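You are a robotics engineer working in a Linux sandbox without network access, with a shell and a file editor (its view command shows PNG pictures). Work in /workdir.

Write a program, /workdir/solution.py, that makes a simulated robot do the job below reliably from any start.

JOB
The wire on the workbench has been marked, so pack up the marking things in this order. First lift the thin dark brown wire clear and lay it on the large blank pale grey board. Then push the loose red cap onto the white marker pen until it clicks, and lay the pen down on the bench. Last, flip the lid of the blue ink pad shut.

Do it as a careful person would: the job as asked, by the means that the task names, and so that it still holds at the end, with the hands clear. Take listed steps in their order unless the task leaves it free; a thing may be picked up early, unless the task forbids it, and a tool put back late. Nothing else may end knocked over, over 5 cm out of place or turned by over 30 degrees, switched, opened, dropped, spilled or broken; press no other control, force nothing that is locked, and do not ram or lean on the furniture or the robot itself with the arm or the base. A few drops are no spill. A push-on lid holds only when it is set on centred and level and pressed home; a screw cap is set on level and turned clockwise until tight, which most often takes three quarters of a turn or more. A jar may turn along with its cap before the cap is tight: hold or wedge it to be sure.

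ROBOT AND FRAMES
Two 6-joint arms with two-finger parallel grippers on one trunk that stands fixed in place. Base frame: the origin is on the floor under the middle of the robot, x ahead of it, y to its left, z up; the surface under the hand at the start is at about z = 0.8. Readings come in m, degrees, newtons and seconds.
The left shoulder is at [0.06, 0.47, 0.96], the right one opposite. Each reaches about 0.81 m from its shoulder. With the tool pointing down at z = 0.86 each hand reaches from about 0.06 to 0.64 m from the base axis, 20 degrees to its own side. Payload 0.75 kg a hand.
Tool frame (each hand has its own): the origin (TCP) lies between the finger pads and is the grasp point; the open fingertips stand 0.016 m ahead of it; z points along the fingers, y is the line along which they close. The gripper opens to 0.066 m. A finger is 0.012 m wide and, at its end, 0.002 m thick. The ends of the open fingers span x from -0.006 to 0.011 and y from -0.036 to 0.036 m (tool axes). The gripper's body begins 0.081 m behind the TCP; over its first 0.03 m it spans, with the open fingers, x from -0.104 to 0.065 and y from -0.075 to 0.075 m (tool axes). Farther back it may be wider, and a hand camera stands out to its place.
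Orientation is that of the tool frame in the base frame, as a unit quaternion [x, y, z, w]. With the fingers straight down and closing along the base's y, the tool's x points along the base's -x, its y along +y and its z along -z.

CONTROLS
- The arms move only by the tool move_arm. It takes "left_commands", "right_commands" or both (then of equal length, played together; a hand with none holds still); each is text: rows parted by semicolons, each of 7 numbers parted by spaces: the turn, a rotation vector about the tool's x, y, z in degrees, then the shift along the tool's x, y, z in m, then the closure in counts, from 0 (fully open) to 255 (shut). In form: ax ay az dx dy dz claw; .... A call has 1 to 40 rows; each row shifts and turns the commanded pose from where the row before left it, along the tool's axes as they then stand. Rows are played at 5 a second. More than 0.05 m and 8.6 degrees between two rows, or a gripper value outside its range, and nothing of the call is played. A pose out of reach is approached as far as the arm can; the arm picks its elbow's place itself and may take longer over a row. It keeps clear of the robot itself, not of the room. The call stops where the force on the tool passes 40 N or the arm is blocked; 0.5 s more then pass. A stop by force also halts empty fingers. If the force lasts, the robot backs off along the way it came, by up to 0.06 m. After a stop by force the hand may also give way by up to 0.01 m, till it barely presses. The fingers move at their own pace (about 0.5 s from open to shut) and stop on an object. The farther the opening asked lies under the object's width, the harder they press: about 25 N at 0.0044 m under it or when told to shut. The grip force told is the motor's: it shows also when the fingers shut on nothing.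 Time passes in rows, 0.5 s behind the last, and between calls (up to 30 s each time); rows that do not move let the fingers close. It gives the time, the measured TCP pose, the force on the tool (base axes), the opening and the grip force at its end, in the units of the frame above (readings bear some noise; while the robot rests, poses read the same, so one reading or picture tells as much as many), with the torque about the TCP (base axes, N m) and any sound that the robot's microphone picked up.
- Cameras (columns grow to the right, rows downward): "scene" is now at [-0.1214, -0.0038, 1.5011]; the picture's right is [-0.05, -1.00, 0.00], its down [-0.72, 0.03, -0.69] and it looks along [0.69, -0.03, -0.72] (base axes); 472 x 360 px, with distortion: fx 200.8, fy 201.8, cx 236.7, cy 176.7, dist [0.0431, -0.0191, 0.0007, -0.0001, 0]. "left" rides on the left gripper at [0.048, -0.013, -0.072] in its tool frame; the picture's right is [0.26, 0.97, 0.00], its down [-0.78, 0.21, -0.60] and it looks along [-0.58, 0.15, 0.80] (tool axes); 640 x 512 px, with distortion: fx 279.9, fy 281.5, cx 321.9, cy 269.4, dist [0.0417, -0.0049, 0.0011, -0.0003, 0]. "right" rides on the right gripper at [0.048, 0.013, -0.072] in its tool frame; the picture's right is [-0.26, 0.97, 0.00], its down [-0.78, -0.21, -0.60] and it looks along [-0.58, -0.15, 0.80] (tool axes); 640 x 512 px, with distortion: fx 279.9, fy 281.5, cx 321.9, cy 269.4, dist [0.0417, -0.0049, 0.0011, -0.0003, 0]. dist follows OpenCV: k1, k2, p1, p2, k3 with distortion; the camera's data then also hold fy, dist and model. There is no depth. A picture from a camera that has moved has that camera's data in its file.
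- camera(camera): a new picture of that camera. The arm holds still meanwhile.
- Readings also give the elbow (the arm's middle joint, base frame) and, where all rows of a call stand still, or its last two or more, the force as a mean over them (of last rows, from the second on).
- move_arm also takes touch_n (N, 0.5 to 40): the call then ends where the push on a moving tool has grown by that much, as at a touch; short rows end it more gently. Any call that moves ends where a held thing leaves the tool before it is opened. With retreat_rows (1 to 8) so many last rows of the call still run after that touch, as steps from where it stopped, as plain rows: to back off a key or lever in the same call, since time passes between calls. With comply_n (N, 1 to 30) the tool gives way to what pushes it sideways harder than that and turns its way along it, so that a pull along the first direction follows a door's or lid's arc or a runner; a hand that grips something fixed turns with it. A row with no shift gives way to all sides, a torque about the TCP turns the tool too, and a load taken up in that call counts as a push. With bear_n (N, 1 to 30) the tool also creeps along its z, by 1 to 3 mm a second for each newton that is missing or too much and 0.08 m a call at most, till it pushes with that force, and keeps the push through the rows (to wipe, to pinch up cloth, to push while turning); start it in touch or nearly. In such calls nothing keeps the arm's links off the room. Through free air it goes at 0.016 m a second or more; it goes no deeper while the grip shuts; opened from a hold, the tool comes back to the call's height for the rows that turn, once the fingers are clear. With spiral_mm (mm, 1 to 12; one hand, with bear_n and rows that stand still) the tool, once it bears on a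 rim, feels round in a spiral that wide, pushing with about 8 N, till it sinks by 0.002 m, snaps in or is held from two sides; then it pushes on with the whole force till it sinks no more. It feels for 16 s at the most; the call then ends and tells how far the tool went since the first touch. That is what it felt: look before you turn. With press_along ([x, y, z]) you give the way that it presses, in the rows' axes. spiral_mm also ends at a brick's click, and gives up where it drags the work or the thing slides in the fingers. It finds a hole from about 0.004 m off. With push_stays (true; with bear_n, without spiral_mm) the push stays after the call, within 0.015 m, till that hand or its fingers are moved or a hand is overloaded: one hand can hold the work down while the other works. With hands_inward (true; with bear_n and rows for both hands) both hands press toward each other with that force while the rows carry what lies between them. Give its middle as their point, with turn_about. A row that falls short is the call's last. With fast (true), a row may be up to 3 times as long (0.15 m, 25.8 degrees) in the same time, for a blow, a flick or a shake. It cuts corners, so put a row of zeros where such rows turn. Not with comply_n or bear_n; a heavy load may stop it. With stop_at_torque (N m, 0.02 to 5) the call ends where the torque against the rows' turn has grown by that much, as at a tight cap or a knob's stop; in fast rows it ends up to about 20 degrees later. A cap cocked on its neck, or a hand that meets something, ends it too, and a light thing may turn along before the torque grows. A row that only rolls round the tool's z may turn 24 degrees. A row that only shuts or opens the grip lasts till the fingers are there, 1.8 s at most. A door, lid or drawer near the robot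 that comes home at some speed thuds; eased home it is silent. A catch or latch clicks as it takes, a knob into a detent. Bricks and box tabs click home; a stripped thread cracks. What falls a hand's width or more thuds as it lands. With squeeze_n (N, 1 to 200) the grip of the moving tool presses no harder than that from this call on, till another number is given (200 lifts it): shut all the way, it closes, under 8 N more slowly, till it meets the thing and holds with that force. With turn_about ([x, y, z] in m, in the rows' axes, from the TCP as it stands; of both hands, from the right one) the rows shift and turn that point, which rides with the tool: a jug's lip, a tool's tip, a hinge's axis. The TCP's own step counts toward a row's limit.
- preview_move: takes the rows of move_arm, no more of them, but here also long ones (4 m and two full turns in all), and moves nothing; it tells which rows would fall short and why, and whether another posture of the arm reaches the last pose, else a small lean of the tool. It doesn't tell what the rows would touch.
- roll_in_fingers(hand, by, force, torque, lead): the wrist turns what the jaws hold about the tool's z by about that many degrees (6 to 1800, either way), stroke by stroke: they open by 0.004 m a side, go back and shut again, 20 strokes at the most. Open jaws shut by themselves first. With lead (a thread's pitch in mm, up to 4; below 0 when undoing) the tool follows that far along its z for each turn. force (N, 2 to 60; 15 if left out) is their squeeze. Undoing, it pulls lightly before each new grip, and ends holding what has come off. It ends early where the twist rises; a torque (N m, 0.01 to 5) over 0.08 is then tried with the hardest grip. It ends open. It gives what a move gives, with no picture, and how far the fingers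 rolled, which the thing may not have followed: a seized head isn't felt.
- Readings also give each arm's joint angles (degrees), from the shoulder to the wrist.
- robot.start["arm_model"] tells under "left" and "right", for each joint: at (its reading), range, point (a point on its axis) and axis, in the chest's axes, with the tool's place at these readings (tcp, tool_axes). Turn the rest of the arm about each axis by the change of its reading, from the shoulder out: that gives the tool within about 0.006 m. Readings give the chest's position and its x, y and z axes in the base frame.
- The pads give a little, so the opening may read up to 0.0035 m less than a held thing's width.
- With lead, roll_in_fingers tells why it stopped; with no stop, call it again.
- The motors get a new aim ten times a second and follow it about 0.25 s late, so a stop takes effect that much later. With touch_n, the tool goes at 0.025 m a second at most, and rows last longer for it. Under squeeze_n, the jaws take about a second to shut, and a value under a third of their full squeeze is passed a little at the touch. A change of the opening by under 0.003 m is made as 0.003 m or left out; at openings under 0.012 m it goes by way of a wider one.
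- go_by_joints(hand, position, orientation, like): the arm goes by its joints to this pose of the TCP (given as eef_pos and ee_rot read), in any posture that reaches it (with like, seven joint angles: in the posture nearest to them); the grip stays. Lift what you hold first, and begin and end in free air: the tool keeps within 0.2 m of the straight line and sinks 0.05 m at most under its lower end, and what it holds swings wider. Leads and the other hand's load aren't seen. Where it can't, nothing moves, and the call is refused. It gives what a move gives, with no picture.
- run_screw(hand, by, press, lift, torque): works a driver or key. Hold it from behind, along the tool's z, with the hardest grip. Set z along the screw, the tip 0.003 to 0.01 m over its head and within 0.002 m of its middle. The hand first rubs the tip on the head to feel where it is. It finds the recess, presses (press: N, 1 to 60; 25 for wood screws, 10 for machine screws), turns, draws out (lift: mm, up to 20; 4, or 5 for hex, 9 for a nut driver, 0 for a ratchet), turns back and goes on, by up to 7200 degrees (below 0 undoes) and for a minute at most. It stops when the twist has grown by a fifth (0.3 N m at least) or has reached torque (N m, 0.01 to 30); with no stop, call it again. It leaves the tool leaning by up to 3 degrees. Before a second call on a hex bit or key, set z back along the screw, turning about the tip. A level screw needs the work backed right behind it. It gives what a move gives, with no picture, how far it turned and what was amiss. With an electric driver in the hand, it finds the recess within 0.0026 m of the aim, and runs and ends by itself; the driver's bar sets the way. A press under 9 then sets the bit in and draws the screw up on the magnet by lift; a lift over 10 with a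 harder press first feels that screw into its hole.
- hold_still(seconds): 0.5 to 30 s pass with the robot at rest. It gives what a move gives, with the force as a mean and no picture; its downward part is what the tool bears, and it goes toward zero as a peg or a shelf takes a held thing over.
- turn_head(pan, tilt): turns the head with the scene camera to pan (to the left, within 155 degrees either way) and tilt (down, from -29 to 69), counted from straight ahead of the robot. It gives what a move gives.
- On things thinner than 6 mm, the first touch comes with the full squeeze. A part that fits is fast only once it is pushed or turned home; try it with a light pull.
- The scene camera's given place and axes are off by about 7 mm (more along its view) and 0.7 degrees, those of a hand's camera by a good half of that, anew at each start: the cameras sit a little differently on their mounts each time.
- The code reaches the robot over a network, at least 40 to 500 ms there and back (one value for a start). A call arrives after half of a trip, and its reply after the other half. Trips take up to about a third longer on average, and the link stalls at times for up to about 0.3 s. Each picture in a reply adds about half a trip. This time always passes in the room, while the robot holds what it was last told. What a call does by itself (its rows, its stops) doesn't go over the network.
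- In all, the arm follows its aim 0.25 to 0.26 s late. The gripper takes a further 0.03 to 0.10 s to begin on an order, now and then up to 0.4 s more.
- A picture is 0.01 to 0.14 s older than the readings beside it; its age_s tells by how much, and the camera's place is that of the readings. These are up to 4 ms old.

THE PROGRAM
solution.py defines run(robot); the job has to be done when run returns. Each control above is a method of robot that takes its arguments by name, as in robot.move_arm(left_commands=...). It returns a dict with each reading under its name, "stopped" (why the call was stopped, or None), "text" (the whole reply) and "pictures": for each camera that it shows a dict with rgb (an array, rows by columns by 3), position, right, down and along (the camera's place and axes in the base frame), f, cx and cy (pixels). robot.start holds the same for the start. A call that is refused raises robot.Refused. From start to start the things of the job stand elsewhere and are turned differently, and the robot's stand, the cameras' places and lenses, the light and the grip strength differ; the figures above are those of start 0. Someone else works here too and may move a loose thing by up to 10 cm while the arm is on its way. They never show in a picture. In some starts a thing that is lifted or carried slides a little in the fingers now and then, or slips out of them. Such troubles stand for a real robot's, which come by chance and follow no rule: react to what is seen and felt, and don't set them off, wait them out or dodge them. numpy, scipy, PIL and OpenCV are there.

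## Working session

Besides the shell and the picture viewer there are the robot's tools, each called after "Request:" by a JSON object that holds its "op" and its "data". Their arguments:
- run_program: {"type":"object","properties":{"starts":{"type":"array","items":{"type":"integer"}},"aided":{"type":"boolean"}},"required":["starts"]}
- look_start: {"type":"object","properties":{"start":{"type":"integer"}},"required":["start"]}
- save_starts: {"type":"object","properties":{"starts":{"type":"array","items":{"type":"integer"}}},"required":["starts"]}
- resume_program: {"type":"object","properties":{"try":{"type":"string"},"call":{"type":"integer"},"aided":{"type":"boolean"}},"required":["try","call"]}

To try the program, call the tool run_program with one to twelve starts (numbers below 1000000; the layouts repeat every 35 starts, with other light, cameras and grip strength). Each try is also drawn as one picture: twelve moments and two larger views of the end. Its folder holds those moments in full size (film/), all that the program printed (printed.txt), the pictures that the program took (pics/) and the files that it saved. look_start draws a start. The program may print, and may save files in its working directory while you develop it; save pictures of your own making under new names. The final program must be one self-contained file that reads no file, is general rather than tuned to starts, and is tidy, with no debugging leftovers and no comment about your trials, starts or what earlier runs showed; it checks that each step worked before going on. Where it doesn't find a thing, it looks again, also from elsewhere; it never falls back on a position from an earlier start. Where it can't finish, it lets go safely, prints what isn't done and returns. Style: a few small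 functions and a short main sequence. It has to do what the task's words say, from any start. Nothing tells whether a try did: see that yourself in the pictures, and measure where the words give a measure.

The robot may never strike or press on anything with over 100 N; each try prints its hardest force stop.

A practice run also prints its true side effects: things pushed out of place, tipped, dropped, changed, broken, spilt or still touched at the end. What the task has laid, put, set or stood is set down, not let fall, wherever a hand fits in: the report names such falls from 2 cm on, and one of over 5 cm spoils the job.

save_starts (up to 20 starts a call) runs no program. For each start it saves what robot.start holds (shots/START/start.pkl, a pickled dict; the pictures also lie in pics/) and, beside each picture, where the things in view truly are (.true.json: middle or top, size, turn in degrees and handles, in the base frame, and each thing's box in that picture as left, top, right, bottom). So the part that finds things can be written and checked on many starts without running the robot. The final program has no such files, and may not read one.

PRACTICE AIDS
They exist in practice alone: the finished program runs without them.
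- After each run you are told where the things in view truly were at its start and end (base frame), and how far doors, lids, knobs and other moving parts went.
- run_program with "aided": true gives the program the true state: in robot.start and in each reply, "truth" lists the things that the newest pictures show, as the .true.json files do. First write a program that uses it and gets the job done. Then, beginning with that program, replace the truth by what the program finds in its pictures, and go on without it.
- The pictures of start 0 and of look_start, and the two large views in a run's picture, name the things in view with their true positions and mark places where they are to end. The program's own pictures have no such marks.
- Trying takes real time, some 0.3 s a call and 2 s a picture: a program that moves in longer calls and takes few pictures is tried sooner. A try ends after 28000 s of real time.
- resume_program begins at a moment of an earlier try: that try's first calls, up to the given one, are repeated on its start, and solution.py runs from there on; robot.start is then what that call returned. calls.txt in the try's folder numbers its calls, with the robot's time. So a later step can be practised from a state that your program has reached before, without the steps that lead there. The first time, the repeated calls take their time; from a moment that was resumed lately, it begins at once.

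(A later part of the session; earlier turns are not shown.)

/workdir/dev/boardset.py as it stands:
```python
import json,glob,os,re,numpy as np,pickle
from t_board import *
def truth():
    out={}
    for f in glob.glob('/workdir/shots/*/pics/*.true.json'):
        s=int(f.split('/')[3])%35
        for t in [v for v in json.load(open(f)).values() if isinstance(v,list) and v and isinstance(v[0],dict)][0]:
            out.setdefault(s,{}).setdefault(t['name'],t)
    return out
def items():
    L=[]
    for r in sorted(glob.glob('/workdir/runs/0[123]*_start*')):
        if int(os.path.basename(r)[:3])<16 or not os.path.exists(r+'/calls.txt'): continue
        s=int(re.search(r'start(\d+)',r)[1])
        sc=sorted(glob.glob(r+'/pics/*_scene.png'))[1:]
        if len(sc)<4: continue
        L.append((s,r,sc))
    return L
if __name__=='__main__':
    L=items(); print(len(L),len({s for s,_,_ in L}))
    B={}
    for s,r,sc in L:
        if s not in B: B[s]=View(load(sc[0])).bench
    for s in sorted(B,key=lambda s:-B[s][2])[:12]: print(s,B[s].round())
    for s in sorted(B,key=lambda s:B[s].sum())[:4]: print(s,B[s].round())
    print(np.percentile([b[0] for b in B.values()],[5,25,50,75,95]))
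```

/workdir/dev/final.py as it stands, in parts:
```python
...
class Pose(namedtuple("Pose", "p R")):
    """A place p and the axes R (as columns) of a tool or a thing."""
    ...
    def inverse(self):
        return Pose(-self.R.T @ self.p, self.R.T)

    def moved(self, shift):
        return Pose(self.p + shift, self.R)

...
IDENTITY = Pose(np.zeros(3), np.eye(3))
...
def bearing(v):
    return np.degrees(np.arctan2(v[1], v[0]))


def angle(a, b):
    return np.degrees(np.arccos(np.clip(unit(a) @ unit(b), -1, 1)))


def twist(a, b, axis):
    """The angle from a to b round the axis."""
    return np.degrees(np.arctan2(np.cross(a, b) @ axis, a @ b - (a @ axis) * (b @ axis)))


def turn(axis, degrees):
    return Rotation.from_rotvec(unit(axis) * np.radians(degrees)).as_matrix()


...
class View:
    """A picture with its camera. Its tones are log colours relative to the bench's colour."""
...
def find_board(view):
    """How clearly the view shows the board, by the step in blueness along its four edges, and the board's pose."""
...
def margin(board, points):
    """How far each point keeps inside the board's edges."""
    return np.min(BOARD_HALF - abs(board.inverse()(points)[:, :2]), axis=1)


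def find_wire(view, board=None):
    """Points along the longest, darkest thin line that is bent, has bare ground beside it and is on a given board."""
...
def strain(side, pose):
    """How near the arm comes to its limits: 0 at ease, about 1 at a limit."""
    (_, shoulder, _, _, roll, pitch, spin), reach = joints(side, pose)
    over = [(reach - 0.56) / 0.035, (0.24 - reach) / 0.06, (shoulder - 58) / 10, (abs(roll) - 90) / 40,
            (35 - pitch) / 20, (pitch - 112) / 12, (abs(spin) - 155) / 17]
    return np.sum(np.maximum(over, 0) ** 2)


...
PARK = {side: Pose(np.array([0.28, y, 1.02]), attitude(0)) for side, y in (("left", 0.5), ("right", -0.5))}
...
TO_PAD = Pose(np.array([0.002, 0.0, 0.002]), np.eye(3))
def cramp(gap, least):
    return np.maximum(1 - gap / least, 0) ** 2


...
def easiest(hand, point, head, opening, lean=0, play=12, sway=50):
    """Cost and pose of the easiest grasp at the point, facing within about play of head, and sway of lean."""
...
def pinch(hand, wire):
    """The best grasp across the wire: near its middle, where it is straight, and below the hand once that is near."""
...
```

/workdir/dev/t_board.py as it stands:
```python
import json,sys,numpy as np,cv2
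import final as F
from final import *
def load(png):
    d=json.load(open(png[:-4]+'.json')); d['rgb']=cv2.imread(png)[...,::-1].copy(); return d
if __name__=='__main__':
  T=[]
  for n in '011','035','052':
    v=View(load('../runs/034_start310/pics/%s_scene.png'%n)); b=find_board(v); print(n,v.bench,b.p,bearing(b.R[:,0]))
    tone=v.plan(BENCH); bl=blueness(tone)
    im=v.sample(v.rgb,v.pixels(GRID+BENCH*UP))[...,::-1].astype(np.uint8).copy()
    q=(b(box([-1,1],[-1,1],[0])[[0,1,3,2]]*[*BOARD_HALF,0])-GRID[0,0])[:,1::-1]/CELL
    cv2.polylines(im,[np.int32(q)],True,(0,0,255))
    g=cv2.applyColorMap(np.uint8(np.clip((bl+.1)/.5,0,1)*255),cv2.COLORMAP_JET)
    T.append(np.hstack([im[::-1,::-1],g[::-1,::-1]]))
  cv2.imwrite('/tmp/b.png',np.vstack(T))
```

```bash
cd /workdir; sed -n 420,975p solution.py
```

```text
    """How far each point keeps inside the board's edges."""
    return np.min(BOARD_HALF - abs(board.inverse()(points)[:, :2]), axis=1)


def find_wire(view, board=None):
    """Points along the longest, darkest thin line that is bent, has bare ground beside it and is on a given board."""
    ridge, bare = thin_lines(view)
    options = [(0.035, None)]
    for least in 0.08, 0.14, 0.25, 0.4:
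        for cells in pieces(ridge, least):
            darkness = np.median(ridge[cells])
            points = thinned(GRID[cells & (ridge > 0.45 * darkness)] + (BENCH + WIRE_RADIUS) * UP)
            span, away = norm(np.ptp(points, axis=0)), cv2.distanceTransform(np.uint8(~cells), cv2.DIST_L2, 3) * CELL
            thin = 0.11 < span < WIRE_LENGTH and len(points) < 600 * span and least > 0.25 * min(darkness, 1)
            if thin and (board is None or margin(board, points).max() > 0.03):
                alone = ramp(bare[(away > 0.008) & (away < 0.02)].mean(), 0.6, 0.85)
                bent = ramp(spread(points)[0][1], 0.005, 0.013)
                options.append((span * min(darkness, 0.5) ** 0.5 * bent * alone, points))
    return max(options, key=first)[1]


def track_wire(view, wire):
    """The wire's points moved a little, onto the parts of it that the view shows, and any new parts."""
    ridge, _ = thin_lines(view)
    lines = cv2.GaussianBlur(np.float32(ramp(ridge, 0.25, 0.6)), (0, 0), 0.003 / CELL)
    shifts = box(*[np.arange(-0.04, 0.041, CELL)] * 2, [0])[:, None]
    options = []
    for degrees in range(-12, 13, 3):
        places = (wire - wire.mean(0)) @ turn(UP, degrees).T + wire.mean(0) + shifts
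        scores = view.sample(lines, (places - GRID[0, 0])[..., 1::-1] / CELL).mean(1)
        options.append((scores.max(), places[scores.argmax()]))
    score, moved = max(options, key=first)
    if score < 0.2:
        return None
    for cells in pieces(ridge, 0.5):
        points = thinned(GRID[cells] + (BENCH + WIRE_RADIUS) * UP)
        gaps = norm(points[:, None] - moved).min(1)
        if np.sum(gaps < 0.004) > 5:
            moved = np.vstack([moved, points[gaps > 0.012]])
    return moved


def find_barrel(view):
    """Score, place and heading of the best white bar with bare bench on both sides."""
    def barrel(degrees):
        beside = [bar_mean(busy, degrees, 0.09, 0.004, aside) for aside in (-0.015, 0.015)]
        return bar_mean(white, degrees, 0.09, 0.013) - np.maximum(*beside)

    tone = view.plan(BENCH + PEN_RADIUS)
    light = tone.mean(-1) > -0.8
    blue = np.clip(blueness(tone), 0, 0.15)
    white = blue * light * (blueness(tone) < 0.36) * (GRID[..., 0] > 0.22) * (abs(GRID[..., 1]) < 0.5)
    busy = cv2.erode(np.where(light, blue, 0.15), disc(0.01))
    return best_bar(barrel, range(0, 180, 6))


def find_pen(view, thing, toward):
    """The lying pen. Unless the view shows its tip well, it is taken to point roughly toward that way."""
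    value, place, degrees = find_barrel(view)
    if value < 0.035:
        return None
    axis = heading(degrees) * np.copysign(1, heading(degrees) @ toward)
    ends = [Pose(place + (BENCH + PEN_RADIUS) * UP, swing(UP, way)) for way in (axis, -axis)]
    if not is_close(view, ends[0]):
        return ends[0].moved(0.012 * axis)
    guesses = [[end.moved(slide * end.z) for slide in (-0.005, 0.015, 0.035)] for end in ends]
    (score, pen), (other_score, other) = (best_fit(view, thing, some, slack=(0.015, 4.0)) for some in guesses)
    if max(score, other_score) < 0.5:
        return None
    tip_shows = view.shows(view.pixels(other([[PEN_NIB * UP]]))).all()
    return other if tip_shows and other_score > score + 0.1 else pen


def is_capped(view, pen):
    """Whether there is red, wider than the nib, at either end of the lying pen."""
    line = pen(box([0], [0], np.linspace(-0.1, 0.1, 41)))
    across = unit(np.cross(pen.z, view.pose.p - pen.p))
    return np.min([is_red(view.tone_at(line + k * across)) for k in (-0.004, 0.004)], axis=0).max() > 0.5


def blob(view, colour, z, least, most):
    """The largest patch of that colour over the bench with an area (square metres) in that range."""
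    seam = int(0.006 * view.lens[0, 0] / max(view.pose.p[2] - BENCH, 0.2)) | 1
    mask = cv2.morphologyEx(np.uint8(colour(view.tone) > 0.5), cv2.MORPH_CLOSE, np.ones((seam + 2,) * 2))
    _, labels, stats, middles = cv2.connectedComponentsWithStats(mask)
    spots = view.at_height(middles, z)
    areas = stats[:, 4] * (view.pose.inverse()(spots)[:, 2] / view.lens[0, 0]) ** 2
    good = (areas > least) & (areas < most) & (abs(spots[:, 0] - 0.53) < 0.33) & (abs(spots[:, 1]) < 0.52)
    good[0] = False
    return ndimage.binary_fill_holes(labels == np.argmax(areas * good)) if good.any() else None


def centroid(mask):
    return np.argwhere(mask).mean(0)[::-1]


def match(view, mask, thing, pose):
    """Slide the thing level till its silhouette lies on the mask. Gives the overlap and the pose."""
    middle = view.at_height(centroid(mask), pose.p[2])
    unseen = view.gripper & ~mask
    pose = Pose(middle, pose.R)
    for _ in range(3):
        shape = (view.silhouette(thing, pose) > 0) & ~unseen
        if not shape.any():
            return 0.0, pose
        overlap = (shape & mask).sum() / (shape | mask).sum()
        pose = pose.moved(middle - view.at_height(centroid(shape), pose.p[2]))
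    return overlap, pose


def best_fit(view, thing, guesses, slack):
    """Score and pose for the guess that fits best, by its outline and by the colours of its parts."""
    def tried(guess):
        motion, (share,) = fit([(view, thing, guess)], guess, slack)
        pose = motion * guess
        tones = view.tone_at(pose([part.mean(0) for part, _ in thing]))
        return share + 0.1 * sum(colour(tone) for (_, colour), tone in zip(thing, tones)), pose

    return max(map(tried, guesses), key=first)


def is_close(view, pose):
    return norm(view.pose.p - pose.p) < 0.35


def find_cap(view):
    """The cap, standing or lying. Its mouth is taken to face away unless it is seen."""
    mask = blob(view, is_red, BENCH + 0.015, 1.5e-4, 2.5e-3)
    if mask is None:
        return None
    standing = match(view, mask, CAP, Pose((BENCH + CAP_HALF) * UP, np.eye(3)))[1]
    if not is_close(view, standing):
        return standing
    toward = bearing(view.pose.p - standing.p)
    lying = max((match(view, mask, CAP, Pose((BENCH + CAP_RADIUS) * UP, swing(UP, heading(toward + d))))
                 for d in range(-90, 90, 12)), key=first)[1]
    score, cap = best_fit(view, CAP, [standing, lying], slack=(0.02, 4.0))
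    if not stands(cap) and is_black(view.tone_at(cap([CAP_HALF * UP]))[0]) > 0.5:
        cap = Pose(cap.p, swing(UP, -cap.z))
    return cap if score > 0.4 else None


def stands(cap):
    return abs(cap.z[2]) > 0.7


Pad = namedtuple("Pad", "pose lid")


def pad_patch(view):
    """The ink pad's mask, if it is seen, and the share of it that is bare felt."""
    mask = blob(view, is_blue, BENCH + 0.02, 1.5e-3, 0.025)
    return mask, 1.0 if mask is None else is_felt(view.tone[mask]).mean()


def find_pad(view, before, lids=None):
    """The ink pad, and which of these angles its lid stands at if it may have moved. In doubt it faces as before."""
    mask, felt = pad_patch(view)
    if mask is None:
        return None

    def tried(degrees, lid):
        overlap, pose = match(view, mask, ink_pad(lid), Pose(BENCH * UP, turn(UP, degrees)))
        turned = before is not None and angle(before.pose.R[:, 0], pose.R[:, 0]) > 35
        return overlap - 0.08 * turned - felt * (lid == 0), Pad(pose, lid)

    lids = lids or [before.lid if before else LID_OPEN]
    _, pad = max((tried(degrees, lid) for degrees in range(0, 360, 10) for lid in lids), key=first)
    score, pad = max((tried(bearing(pad.pose.R[:, 0]) + d, pad.lid) for d in range(-6, 7, 2)), key=first)
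    return pad if score > 0.5 else None


def pad_points(pad):
    """Points all over the ink pad and its lid."""
    base = box(np.linspace(-0.055, 0.055, 8), np.linspace(-0.036, 0.036, 5), [PAD_TOP])
    lid = box(np.linspace(-0.056, 0.056, 10), np.linspace(-LID_WIDTH, 0, 5), [0.006])
    return pad.pose(np.vstack([base, lid_pose(pad.lid)(lid)]))


def pad_gap(pad, points):
    """How far the points keep from the ink pad with its open lid, as seen from above. Below 0 they overlap."""
    if pad is None:
        return 1.0
    beyond = abs(pad.pose.inverse()(points)[:, :2] - [0, 0.017]) - [0.056, 0.053]
    return np.min(norm(np.maximum(beyond, 0)) + np.minimum(beyond.max(-1), 0))


# ---------------------------------------------------------------- the arms

HIGH, EMPTY = 0.96, 0.0012


def joints(side, pose):
    """The arm's joint angles for a tool pose, and how far its wrist is from the shoulder."""
    wrist = pose.p - WRIST * pose.z - SHOULDER[side]
    reach, yaw = norm(wrist), bearing(wrist)
    across = heading(yaw + 90)
    bend = np.arccos(min((UPPER_ARM ** 2 + reach ** 2 - FOREARM ** 2) / (2 * UPPER_ARM * reach), 1))
    upper = np.cos(bend) * unit(wrist) + np.sin(bend) * np.cross(unit(wrist), across)
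    forearm = unit(wrist - UPPER_ARM * upper)
    hinge = unit(np.cross(forearm, pose.z))
    shoulder = twist(UP, upper, across) - 11.3
    sign = 1 if side == "right" else -1
    return [sign * yaw, shoulder, 0.0, twist(UP, forearm, across) - shoulder, sign * twist(across, hinge, forearm),
            angle(forearm, pose.z), sign * twist(hinge, pose.R[:, 1], pose.z)], reach


def strain(side, pose):
    """How near the arm comes to its limits: 0 at ease, about 1 at a limit."""
    (_, shoulder, _, _, roll, pitch, spin), reach = joints(side, pose)
    over = [(reach - 0.56) / 0.035, (0.24 - reach) / 0.06, (shoulder - 58) / 10, (abs(roll) - 90) / 40,
            (35 - pitch) / 20, (pitch - 112) / 12, (abs(spin) - 155) / 17]
    return np.sum(np.maximum(over, 0) ** 2)


def hull(opening):
    """The gripper as boxes in the tool frame: their least and greatest corners."""
    half = opening / 2
    return np.array([[(-0.006, -half - 0.01, -0.004), (0.012, half + 0.01, FINGERTIP)],
                     [(-0.012, -half - 0.028, -0.04), (0.02, half + 0.028, -0.004)],
                     [(-0.025, -half - 0.045, -0.081), (0.03, half + 0.045, -0.04)],
                     [(-0.104, -0.04, -0.14), (0.07, 0.04, -0.075)],
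                     [(-0.035, -0.075, -0.14), (0.04, 0.075, -0.081)]])


def skin(opening):
    return np.vstack([box(*np.linspace(low, high, 3).T) for low, high in hull(opening)])


def clearance(pose, opening, points):
    """How far the points stay from the gripper in that pose."""
    local = pose.inverse()(points)[:, None]
    low, high = hull(opening).transpose(1, 0, 2)
    beyond = np.maximum(low - local, local - high)
    return np.min(norm(np.maximum(beyond, 0)) + np.minimum(beyond.max(-1), 0), initial=1.0)


class Hand:
    """One arm with its gripper and its camera."""

    def __init__(self, rig, side):
        self.rig, self.side, self.claw = rig, side, 0
        self.mount, self.sureness = None, 0.3
        self.load, self.held = None, IDENTITY

    @property
    def pose(self):
        place, quaternion = self.rig.state[self.side + "_eef_pos"], self.rig.state[self.side + "_ee_rot"]
        return Pose(np.array(place), Rotation.from_quat(quaternion).as_matrix())

    @property
    def opening(self):
        return self.rig.state[self.side + "_opening"]

    def play(self, steps, **options):
        """Play rows, each a turn and a shift in the tool's axes. Tells whether all of them ran."""
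        for start in range(0, len(steps), 40):
            rows = [" ".join(f"{x:.5f}" for x in step) + f" {self.claw}" for step in steps[start:start + 40]]
            if self.rig.call("move_arm", **{self.side + "_commands": "; ".join(rows)}, **options)["stopped"]:
                return False
        return True

    def follow(self, way, pace=0.025, **options):
        """Go in straight lines through these poses, by at most pace metres a row."""
        here, steps = self.pose, []
        for there in way:
            spin = Rotation.from_matrix(here.R.T @ there.R).as_rotvec()
            count = int(max(norm(there.p - here.p) / pace, np.degrees(norm(spin)) / 7)) + 1
            for left in range(count, 0, -1):
                shift = here.inverse()(there.p) / left
                steps.append(np.r_[np.degrees(spin) / count, shift])
                here = here * Pose(shift, Rotation.from_rotvec(spin / count).as_matrix())
        return self.play(steps, **options)

    def go(self, pose, pace=0.025, tries=1, within=0.0015):
        """Go to the pose; further tries make up for what the soft joints leave undone."""
        for _ in range(tries):
            if not self.follow([pose], pace):
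                return False
            if norm(self.pose.p - pose.p) < within:
                break
        return True

    def rise(self, z):
        """Draw the hand back and up, at least to that height."""
        if self.pose.p[2] < z - 0.01:
            self.go(self.pose.moved((z - self.pose.p[2]) * (UP - self.pose.z * [0.7, 0.7, 0])))

    def travel(self, pose):
        """Go to a pose that may lie far off, high over the things on the bench."""
        if norm(pose.p - self.pose.p) > 0.05 or norm(pose.R - self.pose.R).max() > 0.35:
            self.rise(HIGH)
            over = pose.moved(max(HIGH - pose.p[2], 0) * UP)
            try:
                self.rig.call("go_by_joints", hand=self.side, position=over.p.tolist(),
                              orientation=Rotation.from_matrix(over.R).as_quat().tolist(),
                              like=[float(a) for a in joints(self.side, over)[0]])
            except self.rig.robot.Refused:
                self.go(over)
        if norm(pose.p - self.pose.p) > 0.015 or norm(pose.R - self.pose.R).max() > 0.08:
            self.go(pose)

    def press(self, direction, force, rows=6):
        """Creep along the direction till the tool pushes with that force."""
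        return self.play(np.zeros((rows, 6)), bear_n=force, press_along=(self.pose.R.T @ direction).tolist())

    def grip(self, opening):
        self.claw = int(round(255 * (1 - np.clip(opening / JAWS, 0, 1))))
        self.play(np.zeros((1, 6)))

    def take(self, name):
        self.grip(0)
        if self.opening < EMPTY:
            raise Slipped(name)
        self.load = name

    def let_go(self, opening):
        self.load = None
        self.grip(opening)

    def look(self):
        """A view from the hand. The open fingertips in it tell how the camera sits on its mount."""
        view = View(self.rig.picture(self.side))
        self.mount = self.mount or self.pose.inverse() * view.pose
        view.pose = self.pose * self.mount
        if self.opening > JAWS - 0.001 and self.sureness < 0.5:
            motion, (share,) = fit([(view, TIPS, self.pose)], self.pose, (0.004, 0.4), (24, 20, 12, 6, 3, 2))
            if share > self.sureness:
                view.pose = motion.inverse() * view.pose
                self.mount, self.sureness = self.pose.inverse() * view.pose, share
        return view


class Rig:
    """The robot, with its latest readings."""

    def __init__(self, robot):
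        self.robot, self.state, self.heard = robot, dict(robot.start), ""
        self.left, self.right = Hand(self, "left"), Hand(self, "right")
        self.pad, self.pen_place, self.skew, self.capped = None, None, IDENTITY, False

    @property
    def obstacles(self):
        return pad_points(self.pad) if self.pad else np.zeros((0, 3))

    def call(self, control, **arguments):
        reply = getattr(self.robot, control)(**arguments)
        self.state.update(reply)
        self.heard += "".join(line for line in reply["text"].splitlines() if "heard" in line)
        for hand in self.left, self.right:
            if hand.load and hand.opening < EMPTY:
                lost, hand.load = hand.load, None
                raise Slipped(lost)
        return reply

    def picture(self, camera):
        return self.call("camera", camera=camera)["pictures"][camera]


# ---------------------------------------------------------------- looking for things and taking them

PARK = {side: Pose(np.array([0.28, y, 1.02]), attitude(0)) for side, y in (("left", 0.5), ("right", -0.5))}
FAR, NEAR = 0.12, 0.04
TO_PAD = Pose(np.array([0.002, 0.0, 0.002]), np.eye(3))


def cramp(gap, least):
    return np.maximum(1 - gap / least, 0) ** 2


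def hardship(side, pose, opening, obstacles):
    """The cost of a tool pose: strain, and nearness of the gripper to the bench and the obstacles."""
    body = pose(skin(opening)[54:])[:, 2].min() - BENCH
    return strain(side, pose) + cramp(body, 0.02) + cramp(clearance(pose, opening, obstacles), 0.015)


def easiest(hand, point, head, opening, lean=0, play=12, sway=50):
    """Cost and pose of the easiest grasp at the point, facing within about play of head, and sway of lean."""
    options, obstacles = [], hand.rig.obstacles
    for skew, tilt, _ in box(range(-45, 46, 15), range(-35, 55, 5), [0]):
        if abs(skew) < 1.5 * play:
            pose = Pose(point, attitude(head + skew, tilt)) * TO_PAD.inverse()
            cost = hardship(hand.side, pose, opening, obstacles)
            options.append((cost + ((tilt - lean) / sway) ** 2 + (skew / play) ** 2, pose))
    return min(options, key=first)


def above(pose, height):
    return pose.moved(pose.z * height / pose.z[2])


def park(hand):
    hand.travel(PARK[hand.side])


def calibrate(hand):
    """Hold the open fingers over bare bench till the camera has seen them well."""
    side = np.sign(SHOULDER[hand.side][1])
    for x, y in (0.33, 0.2), (0.36, 0.1), (0.3, 0.3):
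        if hand.sureness < 0.5:
            hand.travel(Pose(np.array([x, side * y, 0.97]), attitude(-side * 25)))
            hand.look()


def overview(rig):
    for hand in rig.left, rig.right:
        if not hand.load:
            park(hand)
    view = View(rig.picture("scene"))
    rig.pad = find_pad(view, rig.pad) or rig.pad
    return view


def look_round(hand, head_first=True):
    """One view after another, from the head and from the hand at several places."""
    if head_first:
        yield overview(hand.rig)
    for x, y in (0.3, 0.0), (0.3, 0.2), (0.3, -0.2), (0.25, 0.35), (0.25, -0.35):
        pose = Pose(np.array([x, y, 1.0]), attitude(0))
        if strain(hand.side, pose) < 3:
            hand.travel(pose)
            yield hand.look()
    if not head_first:
        yield overview(hand.rig)


def search(hand, spot, name, head_first=True):
    """What spot finds in the first view that shows it."""
    for view in look_round(hand, head_first):
        found = spot(view)
        if found is not None:
            return found
    raise Failed(f"the {name} is not to be seen within reach")


def home_in(hand, spot, name):
    """Bring the open hand just over the grasp that spot finds, looking again on the way."""
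    def in_reach(view):
        found = spot(view)
        return found if found is not None and strain(hand.side, found) < 8 else None

    hand.grip(JAWS)
    grasp, height, misses = search(hand, in_reach, name), FAR, 0
    for _ in range(12):
        if height == FAR:
            hand.travel(above(grasp, FAR).moved(0.025 * grasp.R[:, 0]))
        else:
            hand.go(above(grasp, NEAR), tries=2, within=0.004)
        seen = in_reach(hand.look())
        if seen is None:
            if height == FAR:
                grasp, misses = search(hand, in_reach, name, head_first=misses % 2 == 0), misses + 1
            height = FAR
            continue
        off = norm(seen.p - grasp.p) + 0.001 * angle(seen.R[:, 1], grasp.R[:, 1])
        if height == NEAR and off < 0.025:
            return seen
        grasp, height = seen, NEAR if off < 0.06 else FAR
    raise Failed(f"the hand doesn't get to the {name}")


def touch_down(hand, forces=(2, 4)):
    """Lower the tool till it sinks no more under each of these forces, then take the load off."""
    for force in forces:
        for _ in range(6):
            before = hand.pose.p[2]
            if not hand.press(-UP, force) or before - hand.pose.p[2] < 0.002:
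                break
    hand.go(hand.pose.moved(0.002 * UP))


def pick_up(hand, grasp, opening, name):
    """Come down on a low thing till the fingertips rest on the bench, and grip it."""
    hand.grip(opening)
    hand.go(above(grasp, 0.008), pace=0.012, tries=2)
    touch_down(hand)
    hand.take(name)


def sidestep(rig, points):
    """A short level shift that takes these points clear of the ink pad, whose lid may overhang them."""
    shifts = box(np.arange(-0.02, 0.065, 0.01), np.arange(-0.06, 0.065, 0.01), [0])
    return min(shifts, key=lambda shift: 4 * cramp(pad_gap(rig.pad, points + shift), 0.04) + (norm(shift) / 0.06) ** 2)


def lift(hand, points, height):
    """Lift the thing that lies along these points."""
    start, aside = hand.pose, sidestep(hand.rig, points)
    hand.follow([start.moved(shift) for shift in (0.012 * UP, 0.016 * UP + aside, height * UP + aside)], pace=0.012)


def put_down(hand, place, aside=0.0):
    """Set what the hand holds down with the tool at that place, coming down that far aside of it, and draw back."""
    hand.travel(place.moved(0.1 * UP + aside))
    for shift in aside, 0.0:
        hand.go(place.moved(0.015 * UP + shift), pace=0.012, tries=2, within=0.004)
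    touch_down(hand)
    hand.let_go(0.024)
    hand.grip(0.04)
    hand.go(hand.pose.moved(0.09 * UP), pace=0.012)
    hand.grip(JAWS)


# ---------------------------------------------------------------- the wire

CLEAR = 0.55


def locate_board(hand):
    """The board in the first view that shows it clearly, or else in the clearest one."""
    best = (0.35, None)
    for view in look_round(hand):
        best = max(best, find_board(view), key=first)
        if best[0] > CLEAR:
            break
    if best[1] is None:
        raise Failed("the board is not to be seen")
    return best[1]


def pinch(hand, wire):
    """The best grasp across the wire: near its middle, where it is straight, and below the hand once that is near."""
    options, is_near = [], hand.pose.p[2] < BENCH + 0.08
    for point in wire[np.unique(np.round(wire / 0.012), axis=0, return_index=True)[1]]:
        piece = wire[norm(wire - point) < 0.02]
        if len(piece) > 4:
            sizes, along = spread(piece)
            point = wire[norm(wire - point) < 0.007].mean(0)
            outward = bearing(along * (along @ (point - SHOULDER[hand.side])))
            cost, pose = easiest(hand, point * [1, 1, 0] + (BENCH + FINGERTIP) * UP, outward, 0.035, play=5)
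            cost += (norm(point - wire.mean(0)) / 0.04) ** 2 + (sizes[1] / 0.006) ** 2
            options.append((cost + is_near * (norm(hand.pose.inverse()(point)[:2]) / 0.02) ** 2, pose))
    return min(options, key=first)[1]


def take_wire(hand):
    """Take the wire and lift it clear.

    Gives the tool's pose and the wire's points as it was taken, and how far from there it seemed to be from afar.
    """
    def spot(view):
        nonlocal wire, from_afar
        if wire is None:
            wire = from_afar = find_wire(view)
        else:
            wire = track_wire(view, wire)
        return None if wire is None else pinch(hand, wire)

    wire = from_afar = None
    pick_up(hand, home_in(hand, spot, "wire"), 0.035, "wire")
    taken = hand.pose
    lift(hand, wire, 0.13)
    return taken, wire, (from_afar - wire[:len(from_afar)]).mean(0)


def plan_laying(hand, taken, wire, board):
```

```bash
cd /workdir; sed -n 1014,1406p solution.py
```

```text
# ---------------------------------------------------------------- the cap and the pen

WAITING = {"left": Pose(np.array([0.42, 0.12, 0.89]), attitude(-45, 15)),
           "right": Pose(np.array([0.33, -0.28, 0.96]), attitude(180))}
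CLEARING = np.array([0.36, -0.03, BENCH])
PEN_LINE = box([0], [0], np.linspace(-0.061, 0.074, 12))
WIDE, NARROW = 0.036, 0.009


def rolled(pose):
    """The pose at all its turns round its own z."""
    return [pose * Pose(np.zeros(3), turn(UP, degrees)) for degrees in range(0, 360, 15)]


def plan_setting_up(hand, held):
    """The tool's pose that stands the cap on its mouth or, if it can't, lays it so that it can be taken slantwise."""
    options = []
    for place in CLEARING + box([0], [0, 0.05, 0.1], [0]):
        inward = bearing(SHOULDER[hand.side] - place)
        rests = [(2, Pose(place + CAP_RADIUS * UP, swing(UP, heading(inward + d)))) for d in (-55, 55)]
        for detour, rest in [(0, Pose(place + CAP_HALF * UP, np.eye(3)))] + rests:
            for tool in (pose * held.inverse() for pose in rolled(rest)):
                cost = hardship(hand.side, tool, 0.04, hand.rig.obstacles) + 20 * tool.R[2, 1] ** 2
                options.append((cost + detour + 5 * place[1], tool))
    return min(options, key=first)[1]


def take_cap(hand):
    """Take the standing cap near its closed end and note how it lies in the fingers."""
    def spot(view):
        nonlocal cap
        cap = find_cap(view)
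        if cap is None:
            return None
        if stands(cap):
            return easiest(hand, cap(0.006 * UP), bearing(cap.p - SHOULDER[hand.side]), 0.04, lean=15, play=200)[1]
        return easiest(hand, cap(0.013 * UP) * [1, 1, 0] + (BENCH + FINGERTIP) * UP, bearing(-cap.z), 0.04, lean=60)[1]

    cap = None
    for _ in range(5):
        grasp = home_in(hand, spot, "cap")
        if stands(cap):
            hand.go(grasp, pace=0.012, tries=4, within=0.001)
            hand.take("cap")
            hand.held = hand.pose.inverse() * cap
            hand.go(hand.pose.moved(0.06 * UP))
            return
        pick_up(hand, grasp, 0.04, "cap")
        middle = hand.pose(TO_PAD.p) * [1, 1, 0] + (BENCH + CAP_RADIUS) * UP - 0.013 * cap.z
        put_down(hand, plan_setting_up(hand, hand.pose.inverse() * Pose(middle, cap.R)))
    raise Failed("the cap doesn't stay standing")


def take_pen(hand, thing):
    """Take the pen by its middle, nib ahead, and note how it lies in the fingers."""
    def spot(view):
        nonlocal pen
        pen = find_pen(view, thing, pen.z if pen else heading(180))
        if pen is None:
            return None
        return easiest(hand, pen.p * [1, 1, 0] + (BENCH + FINGERTIP) * UP, bearing(pen.z), 0.04)[1]

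    pen = None
    pick_up(hand, home_in(hand, spot, "pen"), 0.04, "pen")
    hand.held = Pose(np.array([0.003, 0, 0.007]), hand.pose.R.T @ pen.R)
    hand.rig.pen_place = hand.rig.pen_place or pen
    lift(hand, pen(PEN_LINE), 0.1)


def feel(hand, thing):
    """Look how the held thing lies in the fingers now; it may have slid or swung."""
    view = hand.look()
    held = Pose(hand.held.p * [1, 0, 1], swing(hand.held.z, hand.held.z * [1, 0, 1]) @ hand.held.R)
    score, pose = best_fit(view, thing, [hand.pose * held], slack=(0.005, 5.0))
    if score < 0.75:
        guesses = [held.moved(slide * held.z + [x, 0, z]) for slide in (-0.016, -0.008, 0, 0.008, 0.016)
                   for x, z in ((0, 0), (0.005, 0), (-0.005, 0), (0, 0.005), (0, -0.005))]
        guesses += [Pose(np.zeros(3), turn([0, 1, 0], degrees)) * held for degrees in (-45, -30, -15, 15, 30, 45)]
        score, pose = best_fit(view, thing, [hand.pose * guess for guess in guesses], slack=(0.005, 5.0))
    hand.held = hand.pose.inverse() * pose


def follow_slide(hand, thing, view):
    """Note a small slide of the held thing, in a view that may be too poor to find it afresh."""
    steps = np.arange(-0.012, 0.0121, 0.0005)
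    pose, shifts = hand.pose * hand.held, box(steps, [0], steps) @ hand.pose.R.T
    score = evidence(view, thing, pose, shifts, 2) - 0.25 * np.tanh(norm(shifts) / 0.003)
    pose = pose.moved(shifts[score.argmax()])
    motion, _ = fit([(view, thing, pose)], hand.pose, ([0.001, 0.0003, 0.001], [0.3, 1.0, 0.3]), (3, 2, 2))
    hand.held = hand.pose.inverse() * motion * pose


def guess_skew(views, cap, pen, skew, span):
    """The skew, within span of the given one, at which most edges in the two views suit pen and cap."""
    for half, count, reach, doubt in (span, 27 if span == WIDE else 13, 3, 0.2), (0.003, 9, 2, 0.0):
        shifts = box(*[np.linspace(-half, half, count)] * 3)
        score = (evidence(views[0], HELD_PEN, skew * pen, shifts, reach)
                 + evidence(views[1], CAP, skew.inverse() * cap, -shifts @ skew.R, reach))
        skew = skew.moved(shifts[np.argmax(score - doubt * (norm(shifts) / half) ** 2)])
    return skew


def sight(rig, span):
    """Learn the skew between the arms' readings from how each hand's camera sees what the other hand holds.

    span is how far off the skew may be. Tells whether the things were seen.
    """
    def fitted(skew):
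        views[1].pose = skew * right.pose * right.mount
        seen, nib = [(views[0], HELD_PEN, skew * pen), (views[1], CAP, cap)], skew * pen.moved(PEN_NIB * pen.z)
        motion, shares = fit(seen, nib, (span / 3, 3.0), (10, 10, 8) * (span == WIDE) + (6, 4, 3, 3, 2, 2))
        return sum(shares), motion * skew

    left, right = rig.left, rig.right
    views = [left.look(), right.look()]
    if gauge(rig)[2] > 0.016:
        follow_slide(left, CAP, views[0])
        follow_slide(right, PEN, views[1])
    cap, pen = left.pose * left.held, right.pose * right.held
    views[0].hidden, views[1].hidden = views[0].silhouette(CAP, cap), views[1].silhouette(PEN, pen)
    share, skew = max(map(fitted, [rig.skew, guess_skew(views, cap, pen, rig.skew, span)]), key=first)
    if share > 0.55:
        rig.skew = skew
    return share > 0.55


def plan_meeting(rig):
    """Easy, low poses of the right and the left tool at which the cap sits on the pen."""
    def costs(hand, seat):
        for tool in (pose * hand.held.inverse() for pose in rolled(seat)):
            if strain(hand.side, tool) < 1:
                yield hardship(hand.side, tool, 0.018, obstacles) + joints(hand.side, tool)[1], tool

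    options, obstacles = [], rig.obstacles
    for place in box([0.38, 0.43], [-0.03, 0.03], [0.93, 0.97]):
        for axis in [turn(heading(d), tilt) @ UP for d in range(120, 241, 30) for tilt in (10, 30)]:
            pen = Pose(place, swing(UP, axis))
            rights = sorted(costs(rig.right, pen), key=first)[:2]
            lefts = list(costs(rig.left, pen * SEATED)) if rights else []
            options += [(a + b + 0.5 * (right.R[:, 1] @ left.R[:, 1]) ** 2 + place @ [-1, 0, 2], right, left)
                        for a, right in rights for b, left in lefts]
    for _, right, left in sorted(options, key=first):
        if min(clearance(right, 0.018, left(skin(0.018))), clearance(left, 0.018, right(skin(0.018)))) > 0.01:
            return right, left
    raise Failed("the hands can't bring cap and pen together")


def gauge(rig):
    """By the readings: the pen, the way from the cap's mouth to the pen's axis, and the gap from nib to mouth."""
    pen = rig.skew * rig.right.pose * rig.right.held
    mouth = pen.inverse()((rig.left.pose * rig.left.held)(-CAP_HALF * UP))
    return pen, -pen.R[:, :2] @ mouth[:2], mouth[2] - PEN_NIB


def swung(hand, shift):
    """The tool's pose when its wrist alone moves the held thing sideways by that much."""
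    wrist, thing = hand.pose(-WRIST * UP), (hand.pose * hand.held)(-CAP_HALF * UP)
    R = swing(thing - wrist, thing + shift - wrist)
    return Pose(wrist + R @ (hand.pose.p - wrist), R @ hand.pose.R)


def steer(rig, goal):
    """Close the gap to that goal. The shoulder has much play, so the wrist alone keeps the cap in line."""
    for _ in range(8):
        pen, aside, gap = gauge(rig)
        if norm(aside) < 0.0008 and gap < goal + 0.002:
            break
        ahead = np.clip(gap - goal - 0.001, 0, 0.007) * (norm(aside) < 0.003 or gap > 0.012)
        rig.left.go(swung(rig.left, 0.7 * aside).moved(-ahead * pen.z))


def line_up(rig):
    """Bring the cap's mouth right over the nib, by sight. Tells whether it is there."""
    hand = rig.left
    for _ in range(12):
        (pen, aside, gap), cap = gauge(rig), hand.pose * hand.held
        if norm(aside) > 0.005 or angle(cap.z, pen.z) > 4 or gap > 0.035:
            goal = Pose(pen((PEN_NIB + CAP_HALF) * UP), swing(cap.z, pen.z) @ cap.R) * hand.held.inverse()
            hand.follow([hand.pose.moved(max(0.035 - gap, 0) * pen.z),
                         goal.moved(0.05 * pen.z), goal.moved(0.024 * pen.z)], pace=0.012)
        elif gap > 0.012 or gap > 0.002 and norm(aside) > 0.0025:
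            steer(rig, 0.008)
        elif gap > 0.002 or norm(aside) > 0.002:
            steer(rig, -0.003)
        else:
            return True
        if not sight(rig, WIDE if norm(aside) > 0.008 or gap > 0.04 else NARROW):
            break
    return False


def slide_on(rig):
    """Slide the cap on from the nib. Tells whether it has passed the rim of the pen's neck."""
    steer(rig, -0.004)
    for _ in range(4):
        pen, aside, gap = gauge(rig)
        if gap < -0.012:
            return True
        rig.left.go(swung(rig.left, 0.7 * aside).moved(-0.005 * pen.z), pace=0.003)
    return gauge(rig)[2] < -0.012


def push_home(rig):
    """Push the cap along the pen, harder and harder. Tells whether it has clicked."""
    for force in 8, 12, 16, 20:
        rig.left.press(-gauge(rig)[0].z, force, 8)
        if "snap" in rig.heard or "click" in rig.heard:
            return True
    return False


def take_both(rig):
    """Take cap and pen, as far as they aren't in hand, and look how they lie in the fingers."""
    left, right = rig.left, rig.right
    for hand in left, right:
        if hand.load:
            hand.travel(WAITING[hand.side])
    if not left.load:
        take_cap(left)
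        left.go(Pose(WAITING["left"].p, left.pose.R))
    if not right.load:
        take_pen(right, PEN)
    feel(left, CAP)
    feel(right, PEN)


def bring_together(rig):
    """Hold the cap before the nib, at one place after another. Tells whether the cameras have seen the two there."""
    left, right = rig.left, rig.right
    pen_tool, cap_tool = plan_meeting(rig)
    pen, rig.skew = pen_tool * right.held, IDENTITY
    left.rise(HIGH + 0.02)
    right.travel(pen_tool.moved(0.03 * UP))
    right.go(pen_tool)
    left.travel(cap_tool.moved(0.1 * pen.z))
    for aside in 0.0, *(0.022 * pen.R @ heading(d) for d in (0, 120, 240)):
        left.go(cap_tool.moved(0.07 * pen.z + aside), tries=2, within=0.008)
        if sight(rig, WIDE):
            return True
    return False


def cap_pen(rig):
    """Push the cap onto the pen. Tells whether it has clicked."""
    take_both(rig)
    seen, rig.heard = bring_together(rig), ""
    for _ in range(5):
        lined_up = seen and line_up(rig)
        clicked = lined_up and slide_on(rig) and push_home(rig)
        if clicked:
            rig.left.let_go(0.045)
        rig.left.go(rig.left.pose.moved(0.06 * gauge(rig)[0].z), pace=0.008)
        if clicked or not lined_up:
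            break
        seen = sight(rig, WIDE)
    return clicked


def plan_resting(hand):
    """The capped pen's pose about where it lay, off the bench's edge and the ink pad, and the tool's pose for that."""
    options, start, pad, obstacles = [], hand.rig.pen_place, hand.rig.pad, hand.rig.obstacles
    for x, y, degrees in box(np.arange(-0.005, 0.03, 0.005), np.arange(-0.03, 0.035, 0.005), [-15, 0, 15]):
        if np.hypot(x, y) < 0.031:
            axis = heading(bearing(start.z) + degrees)
            pen = Pose(np.r_[start.p[:2] + [x, y], BENCH + PEN_RADIUS], swing(UP, axis))
            axes = swing(attitude(bearing(axis)) @ hand.held.z, axis) @ attitude(bearing(axis))
            tool = Pose(pen.p - axes @ hand.held.p, axes)
            cost = 4 * cramp(pad_gap(pad, pen(PEN_LINE)), 0.04) + cramp(clearance(tool, 0.04, obstacles), 0.015)
            options.append((cost + (x / 0.03 - 0.9) ** 2 + (y / 0.03) ** 2 + (degrees / 25) ** 2, pen, tool))
    return min(options, key=first)[1:]


def lay_pen(rig):
    """Lay the capped pen down. Tells whether it lies where it should, with the cap still on."""
    def spot(view):
        return find_pen(view, CAPPED_PEN, pen.z)

    hand = rig.right
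    if not hand.load:
        take_pen(hand, CAPPED_PEN)
    overview(rig)
    feel(hand, CAPPED_PEN)
    pen, tool = plan_resting(hand)
    put_down(hand, tool, sidestep(rig, pen(PEN_LINE)))
    view = hand.look()
    lying = spot(view)
    if lying and is_close(view, lying):
        rig.capped = is_capped(view, lying)
    else:
        lying = search(hand, spot, "pen")
    return rig.capped and norm((lying.p - rig.pen_place.p)[:2]) < 0.045


def pack_pen(rig):
    """Cap the pen and lay it down. Tells whether both are done."""
    rig.capped = rig.capped or cap_pen(rig)
    return rig.capped and lay_pen(rig)


# ---------------------------------------------------------------- the ink pad

LID_ANGLES = (0, 30, 70, LID_OPEN, 135)
# The stroke, as the place of the fingers' flank behind the hinge and the height of their tips above it.
# It climbs till the lid is past upright, since the lid's edge clings to the fingers and must rise.
RISE = [(0.074, 0.02), (0.064, 0.02), (0.054, 0.022), (0.044, 0.029), (0.034, 0.037), (0.024, 0.044),
        (0.013, 0.051), (0.0, 0.056), (-0.015, 0.058)]
FALL = [(-0.026, 0.05), (-0.036, 0.038), (-0.045, 0.022)]


def stroke(pad, axes):
    """The tool's poses that push the lid over with the flank of the shut fingers, which widen and may lean."""
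    _, across, along = pad.pose.R[:, 1] @ axes
    overhang = max(0.15 + along + 0.5 * abs(across), 0)
    tips = [(behind + overhang * (0.07 - up), up) for behind, up in RISE] + FALL
    return [Pose(pad.pose(HINGE + [0, behind, up]) - FINGERTIP * axes[:, 2], axes) for behind, up in tips]


def plan_stroke(hand, pad):
    """The easiest stroke, with the fingers as upright and as square to the lid as the arm allows."""
    options, across = [], heading(bearing(pad.pose.p - SHOULDER[hand.side]) + 90)
    for flip, skew, lean in box([0, 180], [-12, 0, 12], range(0, 45, 3)):
        way = stroke(pad, turn(across, -lean) @ attitude(bearing(-pad.pose.R[:, 1]) + flip + skew))
        cost = sum(strain(hand.side, way[k]) for k in (0, 4, -1)) + angle(hand.pose.R[:, 1], way[0].R[:, 1]) / 1000
        options.append((cost + (lean / 20) ** 2 + (skew / 15) ** 2 + flip / 600, way))
    return min(options, key=first)[1]


def shut_lid(rig):
    """Push the lid over and down. Tells whether it is shut, by its height under the fingers and by sight."""
    def spot(view):
        pad = find_pad(view, rig.pad)
        rig.pad = pad or rig.pad
        return pad and Pose(pad.pose([0, 0.015, 0.1]), plan_stroke(hand, pad)[0].R)

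    hand = rig.right
    home_in(hand, spot, "ink pad")
    way = plan_stroke(hand, rig.pad)
    hand.grip(0)
    hand.go(way[0].moved(0.08 * UP), tries=2, within=0.004)
    hand.go(way[0].moved(0.02 * UP), pace=0.012)
    for pose in way:
        hand.go(pose, pace=0.007, tries=3, within=0.005)
    touch_down(hand, (3, 5, 8))
    height = hand.pose(FINGERTIP * UP)[2] - BENCH
    hand.go(hand.pose.moved(0.03 * UP), pace=0.005)
    hand.go(hand.pose.moved(0.12 * UP))
    hand.grip(JAWS)
    view = hand.look()
    rig.pad = find_pad(view, rig.pad, LID_ANGLES) or rig.pad
    return abs(height - PAD_TOP) < 0.008 and pad_patch(view)[1] < 0.2


# ---------------------------------------------------------------- the job

STEPS = [(move_wire, "laying the wire on the board"), (pack_pen, "capping the pen and laying it down"),
         (shut_lid, "shutting the ink pad")]


def attempt(step, rig):
    """Do the step, and again if it didn't work or something slipped."""
    for _ in range(6):
        try:
            if step(rig):
                return
        except (Slipped, ValueError, rig.robot.Refused) as trouble:
            print(f"Trying again: {trouble}.")
    raise Failed("it didn't work in six tries")


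def withdraw(hand):
    """Set down whatever the hand still holds, and draw it back."""
    if hand.load:
        place = CLEARING + [0, 0.2 * SHOULDER[hand.side][1], FINGERTIP + CAP_HALF]
        put_down(hand, Pose(place, attitude(bearing(place - SHOULDER[hand.side]))))
    park(hand)


def run(robot):
    rig, todo = Rig(robot), list(STEPS)
    rig.call("turn_head", pan=0, tilt=48)
    park(rig.left)
    for hand in rig.right, rig.left:
        calibrate(hand)
        park(hand)
    try:
        while todo:
            attempt(todo[0][0], rig)
            todo.pop(0)
    except Failed as reason:
        print(f"Stopped: {reason}. Not done: " + "; ".join(text for _, text in todo) + ".")
    for hand in rig.left, rig.right:
        with suppress(Slipped, robot.Refused):
            withdraw(hand)
```

```bash
cd /workdir/dev; cat > t_lay2.py <<'EOF'
from boardset import *
import final as N, types, cv2
from multiprocessing import Pool
def plan(hand, taken, wire, board, w, sway):
    wire = np.vstack([wire, taken(taken.inverse()(wire) * [1, -1, 1])])
    middle = np.r_[cv2.minEnclosingCircle(np.float32(1000 * wire[:, :2]))[0], 1000 * N.BENCH] / 1000
    head, lean = N.bearing(taken.R[:, 1]) - 90, N.twist(taken.z, -N.UP, taken.R[:, 1])
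    options = []
    for degrees in range(-90, 91, 10):
        move = N.Pose(board.p, N.turn(N.UP, degrees)) * N.IDENTITY.moved(-middle)
        cost, pose = N.easiest(hand, move(taken(N.TO_PAD.p)), head + degrees, 0.035, lean, play=5, sway=sway)
        m=N.margin(board, move(wire)).min()
        options.append((cost + w * N.cramp(m, 0.06) + (degrees / 150) ** 2, pose, m))
    return min(options, key=N.first)[1:]
def job(a):
    s,f=a; v=N.View(load(f)); wire=N.find_wire(v); _,board=N.find_board(v)
    if wire is None: return '%d none'%s
    hand=types.SimpleNamespace(side='left',pose=N.PARK['left'],rig=types.SimpleNamespace(obstacles=np.zeros((0,3))))
    taken=N.pinch(hand,wire); out='%2d take %2.0f'%(s%35,N.angle(taken.z,-N.UP))
    for w,sway in (3,25),(6,25),(10,25):
        p,m=plan(hand,taken,wire,board,w,sway); d=N.bearing(p.R[:,1])-N.bearing(taken.R[:,1]); d=(d+180)%360-180
        ww=(wire-taken.p)@N.turn(N.UP,d).T+p.p
        out+=' | lean %2.0f turn %3.0f str %.2f marg %2.0f/%2.0f'%(N.angle(p.z,-N.UP),d,N.strain('left',p),1000*N.margin(board,ww).min(),1000*m)
    return out
if __name__=='__main__':
    J={}
    for s,r,sc in items()[::-1]: J.setdefault(s%35,(s,sc[0]))
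    print('\n'.join(Pool(2).map(job,[J[k] for k in sorted(J)])))
EOF
time python3 t_lay2.py; ls ../runs | tail -14
```

```text
 0 take 40 | lean 25 turn  20 str 0.07 marg 47/45 | lean 25 turn  20 str 0.07 marg 47/45 | lean 25 turn  20 str 0.07 marg 47/45
 1 take 40 | lean 40 turn  50 str 0.00 marg 47/47 | lean 40 turn  50 str 0.00 marg 47/47 | lean 40 turn  50 str 0.00 marg 47/47
 2 take 25 | lean 25 turn -20 str 0.00 marg 46/46 | lean 25 turn -20 str 0.00 marg 46/46 | lean 25 turn -20 str 0.00 marg 46/46
 3 take 35 | lean 35 turn  60 str 0.00 marg 46/41 | lean 35 turn  60 str 0.00 marg 46/41 | lean 35 turn  60 str 0.00 marg 46/41
 4 take 40 | lean 35 turn  40 str 0.05 marg 52/40 | lean 30 turn  30 str 0.07 marg 42/42 | lean 30 turn  30 str 0.07 marg 42/42
 5 take 40 | lean 40 turn -70 str 0.00 marg 47/47 | lean 40 turn -70 str 0.00 marg 47/47 | lean 40 turn -70 str 0.00 marg 47/47
 6 take 40 | lean 40 turn -50 str 0.00 marg 47/47 | lean 40 turn -50 str 0.00 marg 47/47 | lean 40 turn -50 str 0.00 marg 47/47
 7 take 25 | lean 25 turn  20 str 0.00 marg 31/31 | lean 25 turn  20 str 0.00 marg 31/31 | lean 25 turn  20 str 0.00 marg 31/31
 8 take 35 | lean 35 turn  60 str 0.00 marg 39/39 | lean 35 turn  70 str 0.00 marg 48/40 | lean 35 turn  70 str 0.00 marg 48/40
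 9 take 30 | lean 30 turn -70 str 0.00 marg 54/43 | lean 30 turn -70 str 0.00 marg 54/43 | lean 30 turn -70 str 0.00 marg 54/43
10 take 40 | lean 40 turn -30 str 0.00 marg 49/45 | lean 40 turn -30 str 0.00 marg 49/45 | lean 40 turn -30 str 0.00 marg 49/45
11 take 30 | lean 30 turn -50 str 0.00 marg 48/43 | lean 30 turn -50 str 0.00 marg 48/43 | lean 30 turn -50 str 0.00 marg 48/43
12 take 30 | lean 30 turn -70 str 0.00 marg 56/48 | lean 30 turn -70 str 0.00 marg 56/48 | lean 30 turn -70 str 0.00 marg 56/48
13 take 35 | lean 35 turn -30 str 0.02 marg 49/41 | lean 35 turn -30 str 0.02 marg 49/41 | lean 35 turn -30 str 0.02 marg 49/41
14 take 40 | lean 30 turn  20 str 0.19 marg 44/44 | lean 30 turn  20 str 0.19 marg 44/44 | lean 30 turn  20 str 0.19 marg 44/44
15 take 25 | lean 25 turn  70 str 0.00 marg 44/44 | lean 25 turn  70 str 0.00 marg 44/44 | lean 25 turn  70 str 0.00 marg 44/44
16 take 35 | lean 40 turn  50 str 0.05 marg 63/36 | lean 40 turn  40 str 0.40 marg 52/44 | lean 40 turn  40 str 0.40 marg 52/44
17 take 35 | lean 35 turn  70 str 0.00 marg 53/53 | lean 35 turn  70 str 0.00 marg 53/53 | lean 35 turn  70 str 0.00 marg 53/53
18 take 30 | lean 30 turn -70 str 0.00 marg 55/43 | lean 30 turn -80 str 0.00 marg 45/45 | lean 30 turn -80 str 0.00 marg 45/45
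19 take 30 | lean 30 turn -10 str 0.00 marg 36/34 | lean 35 turn  80 str 0.18 marg 48/48 | lean 35 turn  80 str 0.18 marg 48/48
20 take 35 | lean 35 turn -30 str 0.07 marg 54/54 | lean 35 turn -30 str 0.07 marg 54/54 | lean 35 turn -30 str 0.07 marg 54/54
21 take 45 | lean 30 turn  10 str 0.02 marg 43/43 | lean 30 turn  10 str 0.02 marg 43/43 | lean 30 turn  10 str 0.02 marg 43/43
22 take 30 | lean 30 turn  60 str 0.00 marg 46/46 | lean 30 turn  60 str 0.00 marg 46/46 | lean 30 turn  60 str 0.00 marg 46/46
23 take 25 | lean 15 turn  10 str 0.09 marg 44/44 | lean 15 turn  10 str 0.09 marg 44/44 | lean 15 turn  10 str 0.09 marg 44/44
24 take 35 | lean 35 turn  70 str 0.00 marg 41/41 | lean 35 turn  80 str 0.00 marg 51/43 | lean 35 turn  80 str 0.00 marg 51/43
25 take 25 | lean 20 turn  20 str 0.00 marg 49/49 | lean 20 turn  20 str 0.00 marg 49/49 | lean 20 turn  20 str 0.00 marg 49/49
26 take 40 | lean 45 turn  40 str 0.04 marg 63/40 | lean 40 turn  30 str 0.57 marg 51/49 | lean 40 turn  30 str 0.57 marg 51/49
27 take 30 | lean 30 turn  50 str 0.00 marg 53/45 | lean 30 turn  50 str 0.00 marg 53/45 | lean 30 turn  50 str 0.00 marg 53/45
308 none
29 take 35 | lean 35 turn -20 str 0.00 marg 40/40 | lean 30 turn -10 str 0.04 marg 50/42 | lean 30 turn -10 str 0.04 marg 50/42
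30 take 25 | lean 20 turn -20 str 0.02 marg 51/48 | lean 20 turn -20 str 0.02 marg 51/48 | lean 20 turn -20 str 0.02 marg 51/48
31 take 20 | lean 20 turn   0 str 0.00 marg 40/40 | lean 20 turn   0 str 0.00 marg 40/40 | lean 20 turn   0 str 0.00 marg 40/40
32 take 45 | lean 45 turn -40 str 0.00 marg 49/49 | lean 45 turn -40 str 0.00 marg 49/49 | lean 45 turn -40 str 0.00 marg 49/49
33 take 35 | lean 35 turn -40 str 0.00 marg 47/46 | lean 35 turn  80 str 0.00 marg 53/53 | lean 35 turn  80 str 0.00 marg 53/53
34 take 35 | lean 35 turn -50 str 0.00 marg 50/45 | lean 35 turn -50 str 0.00 marg 50/45 | lean 35 turn -50 str 0.00 marg 50/45
046_start272
046_start323
047_start327
047_start328
047_start329
047_start330
047_start331
047_start332
047_start333
047_start334
047_start335
047_start336
047_start337
047_start338
real	0m59.746s
user	1m38.617s
sys	0m5.224s
```

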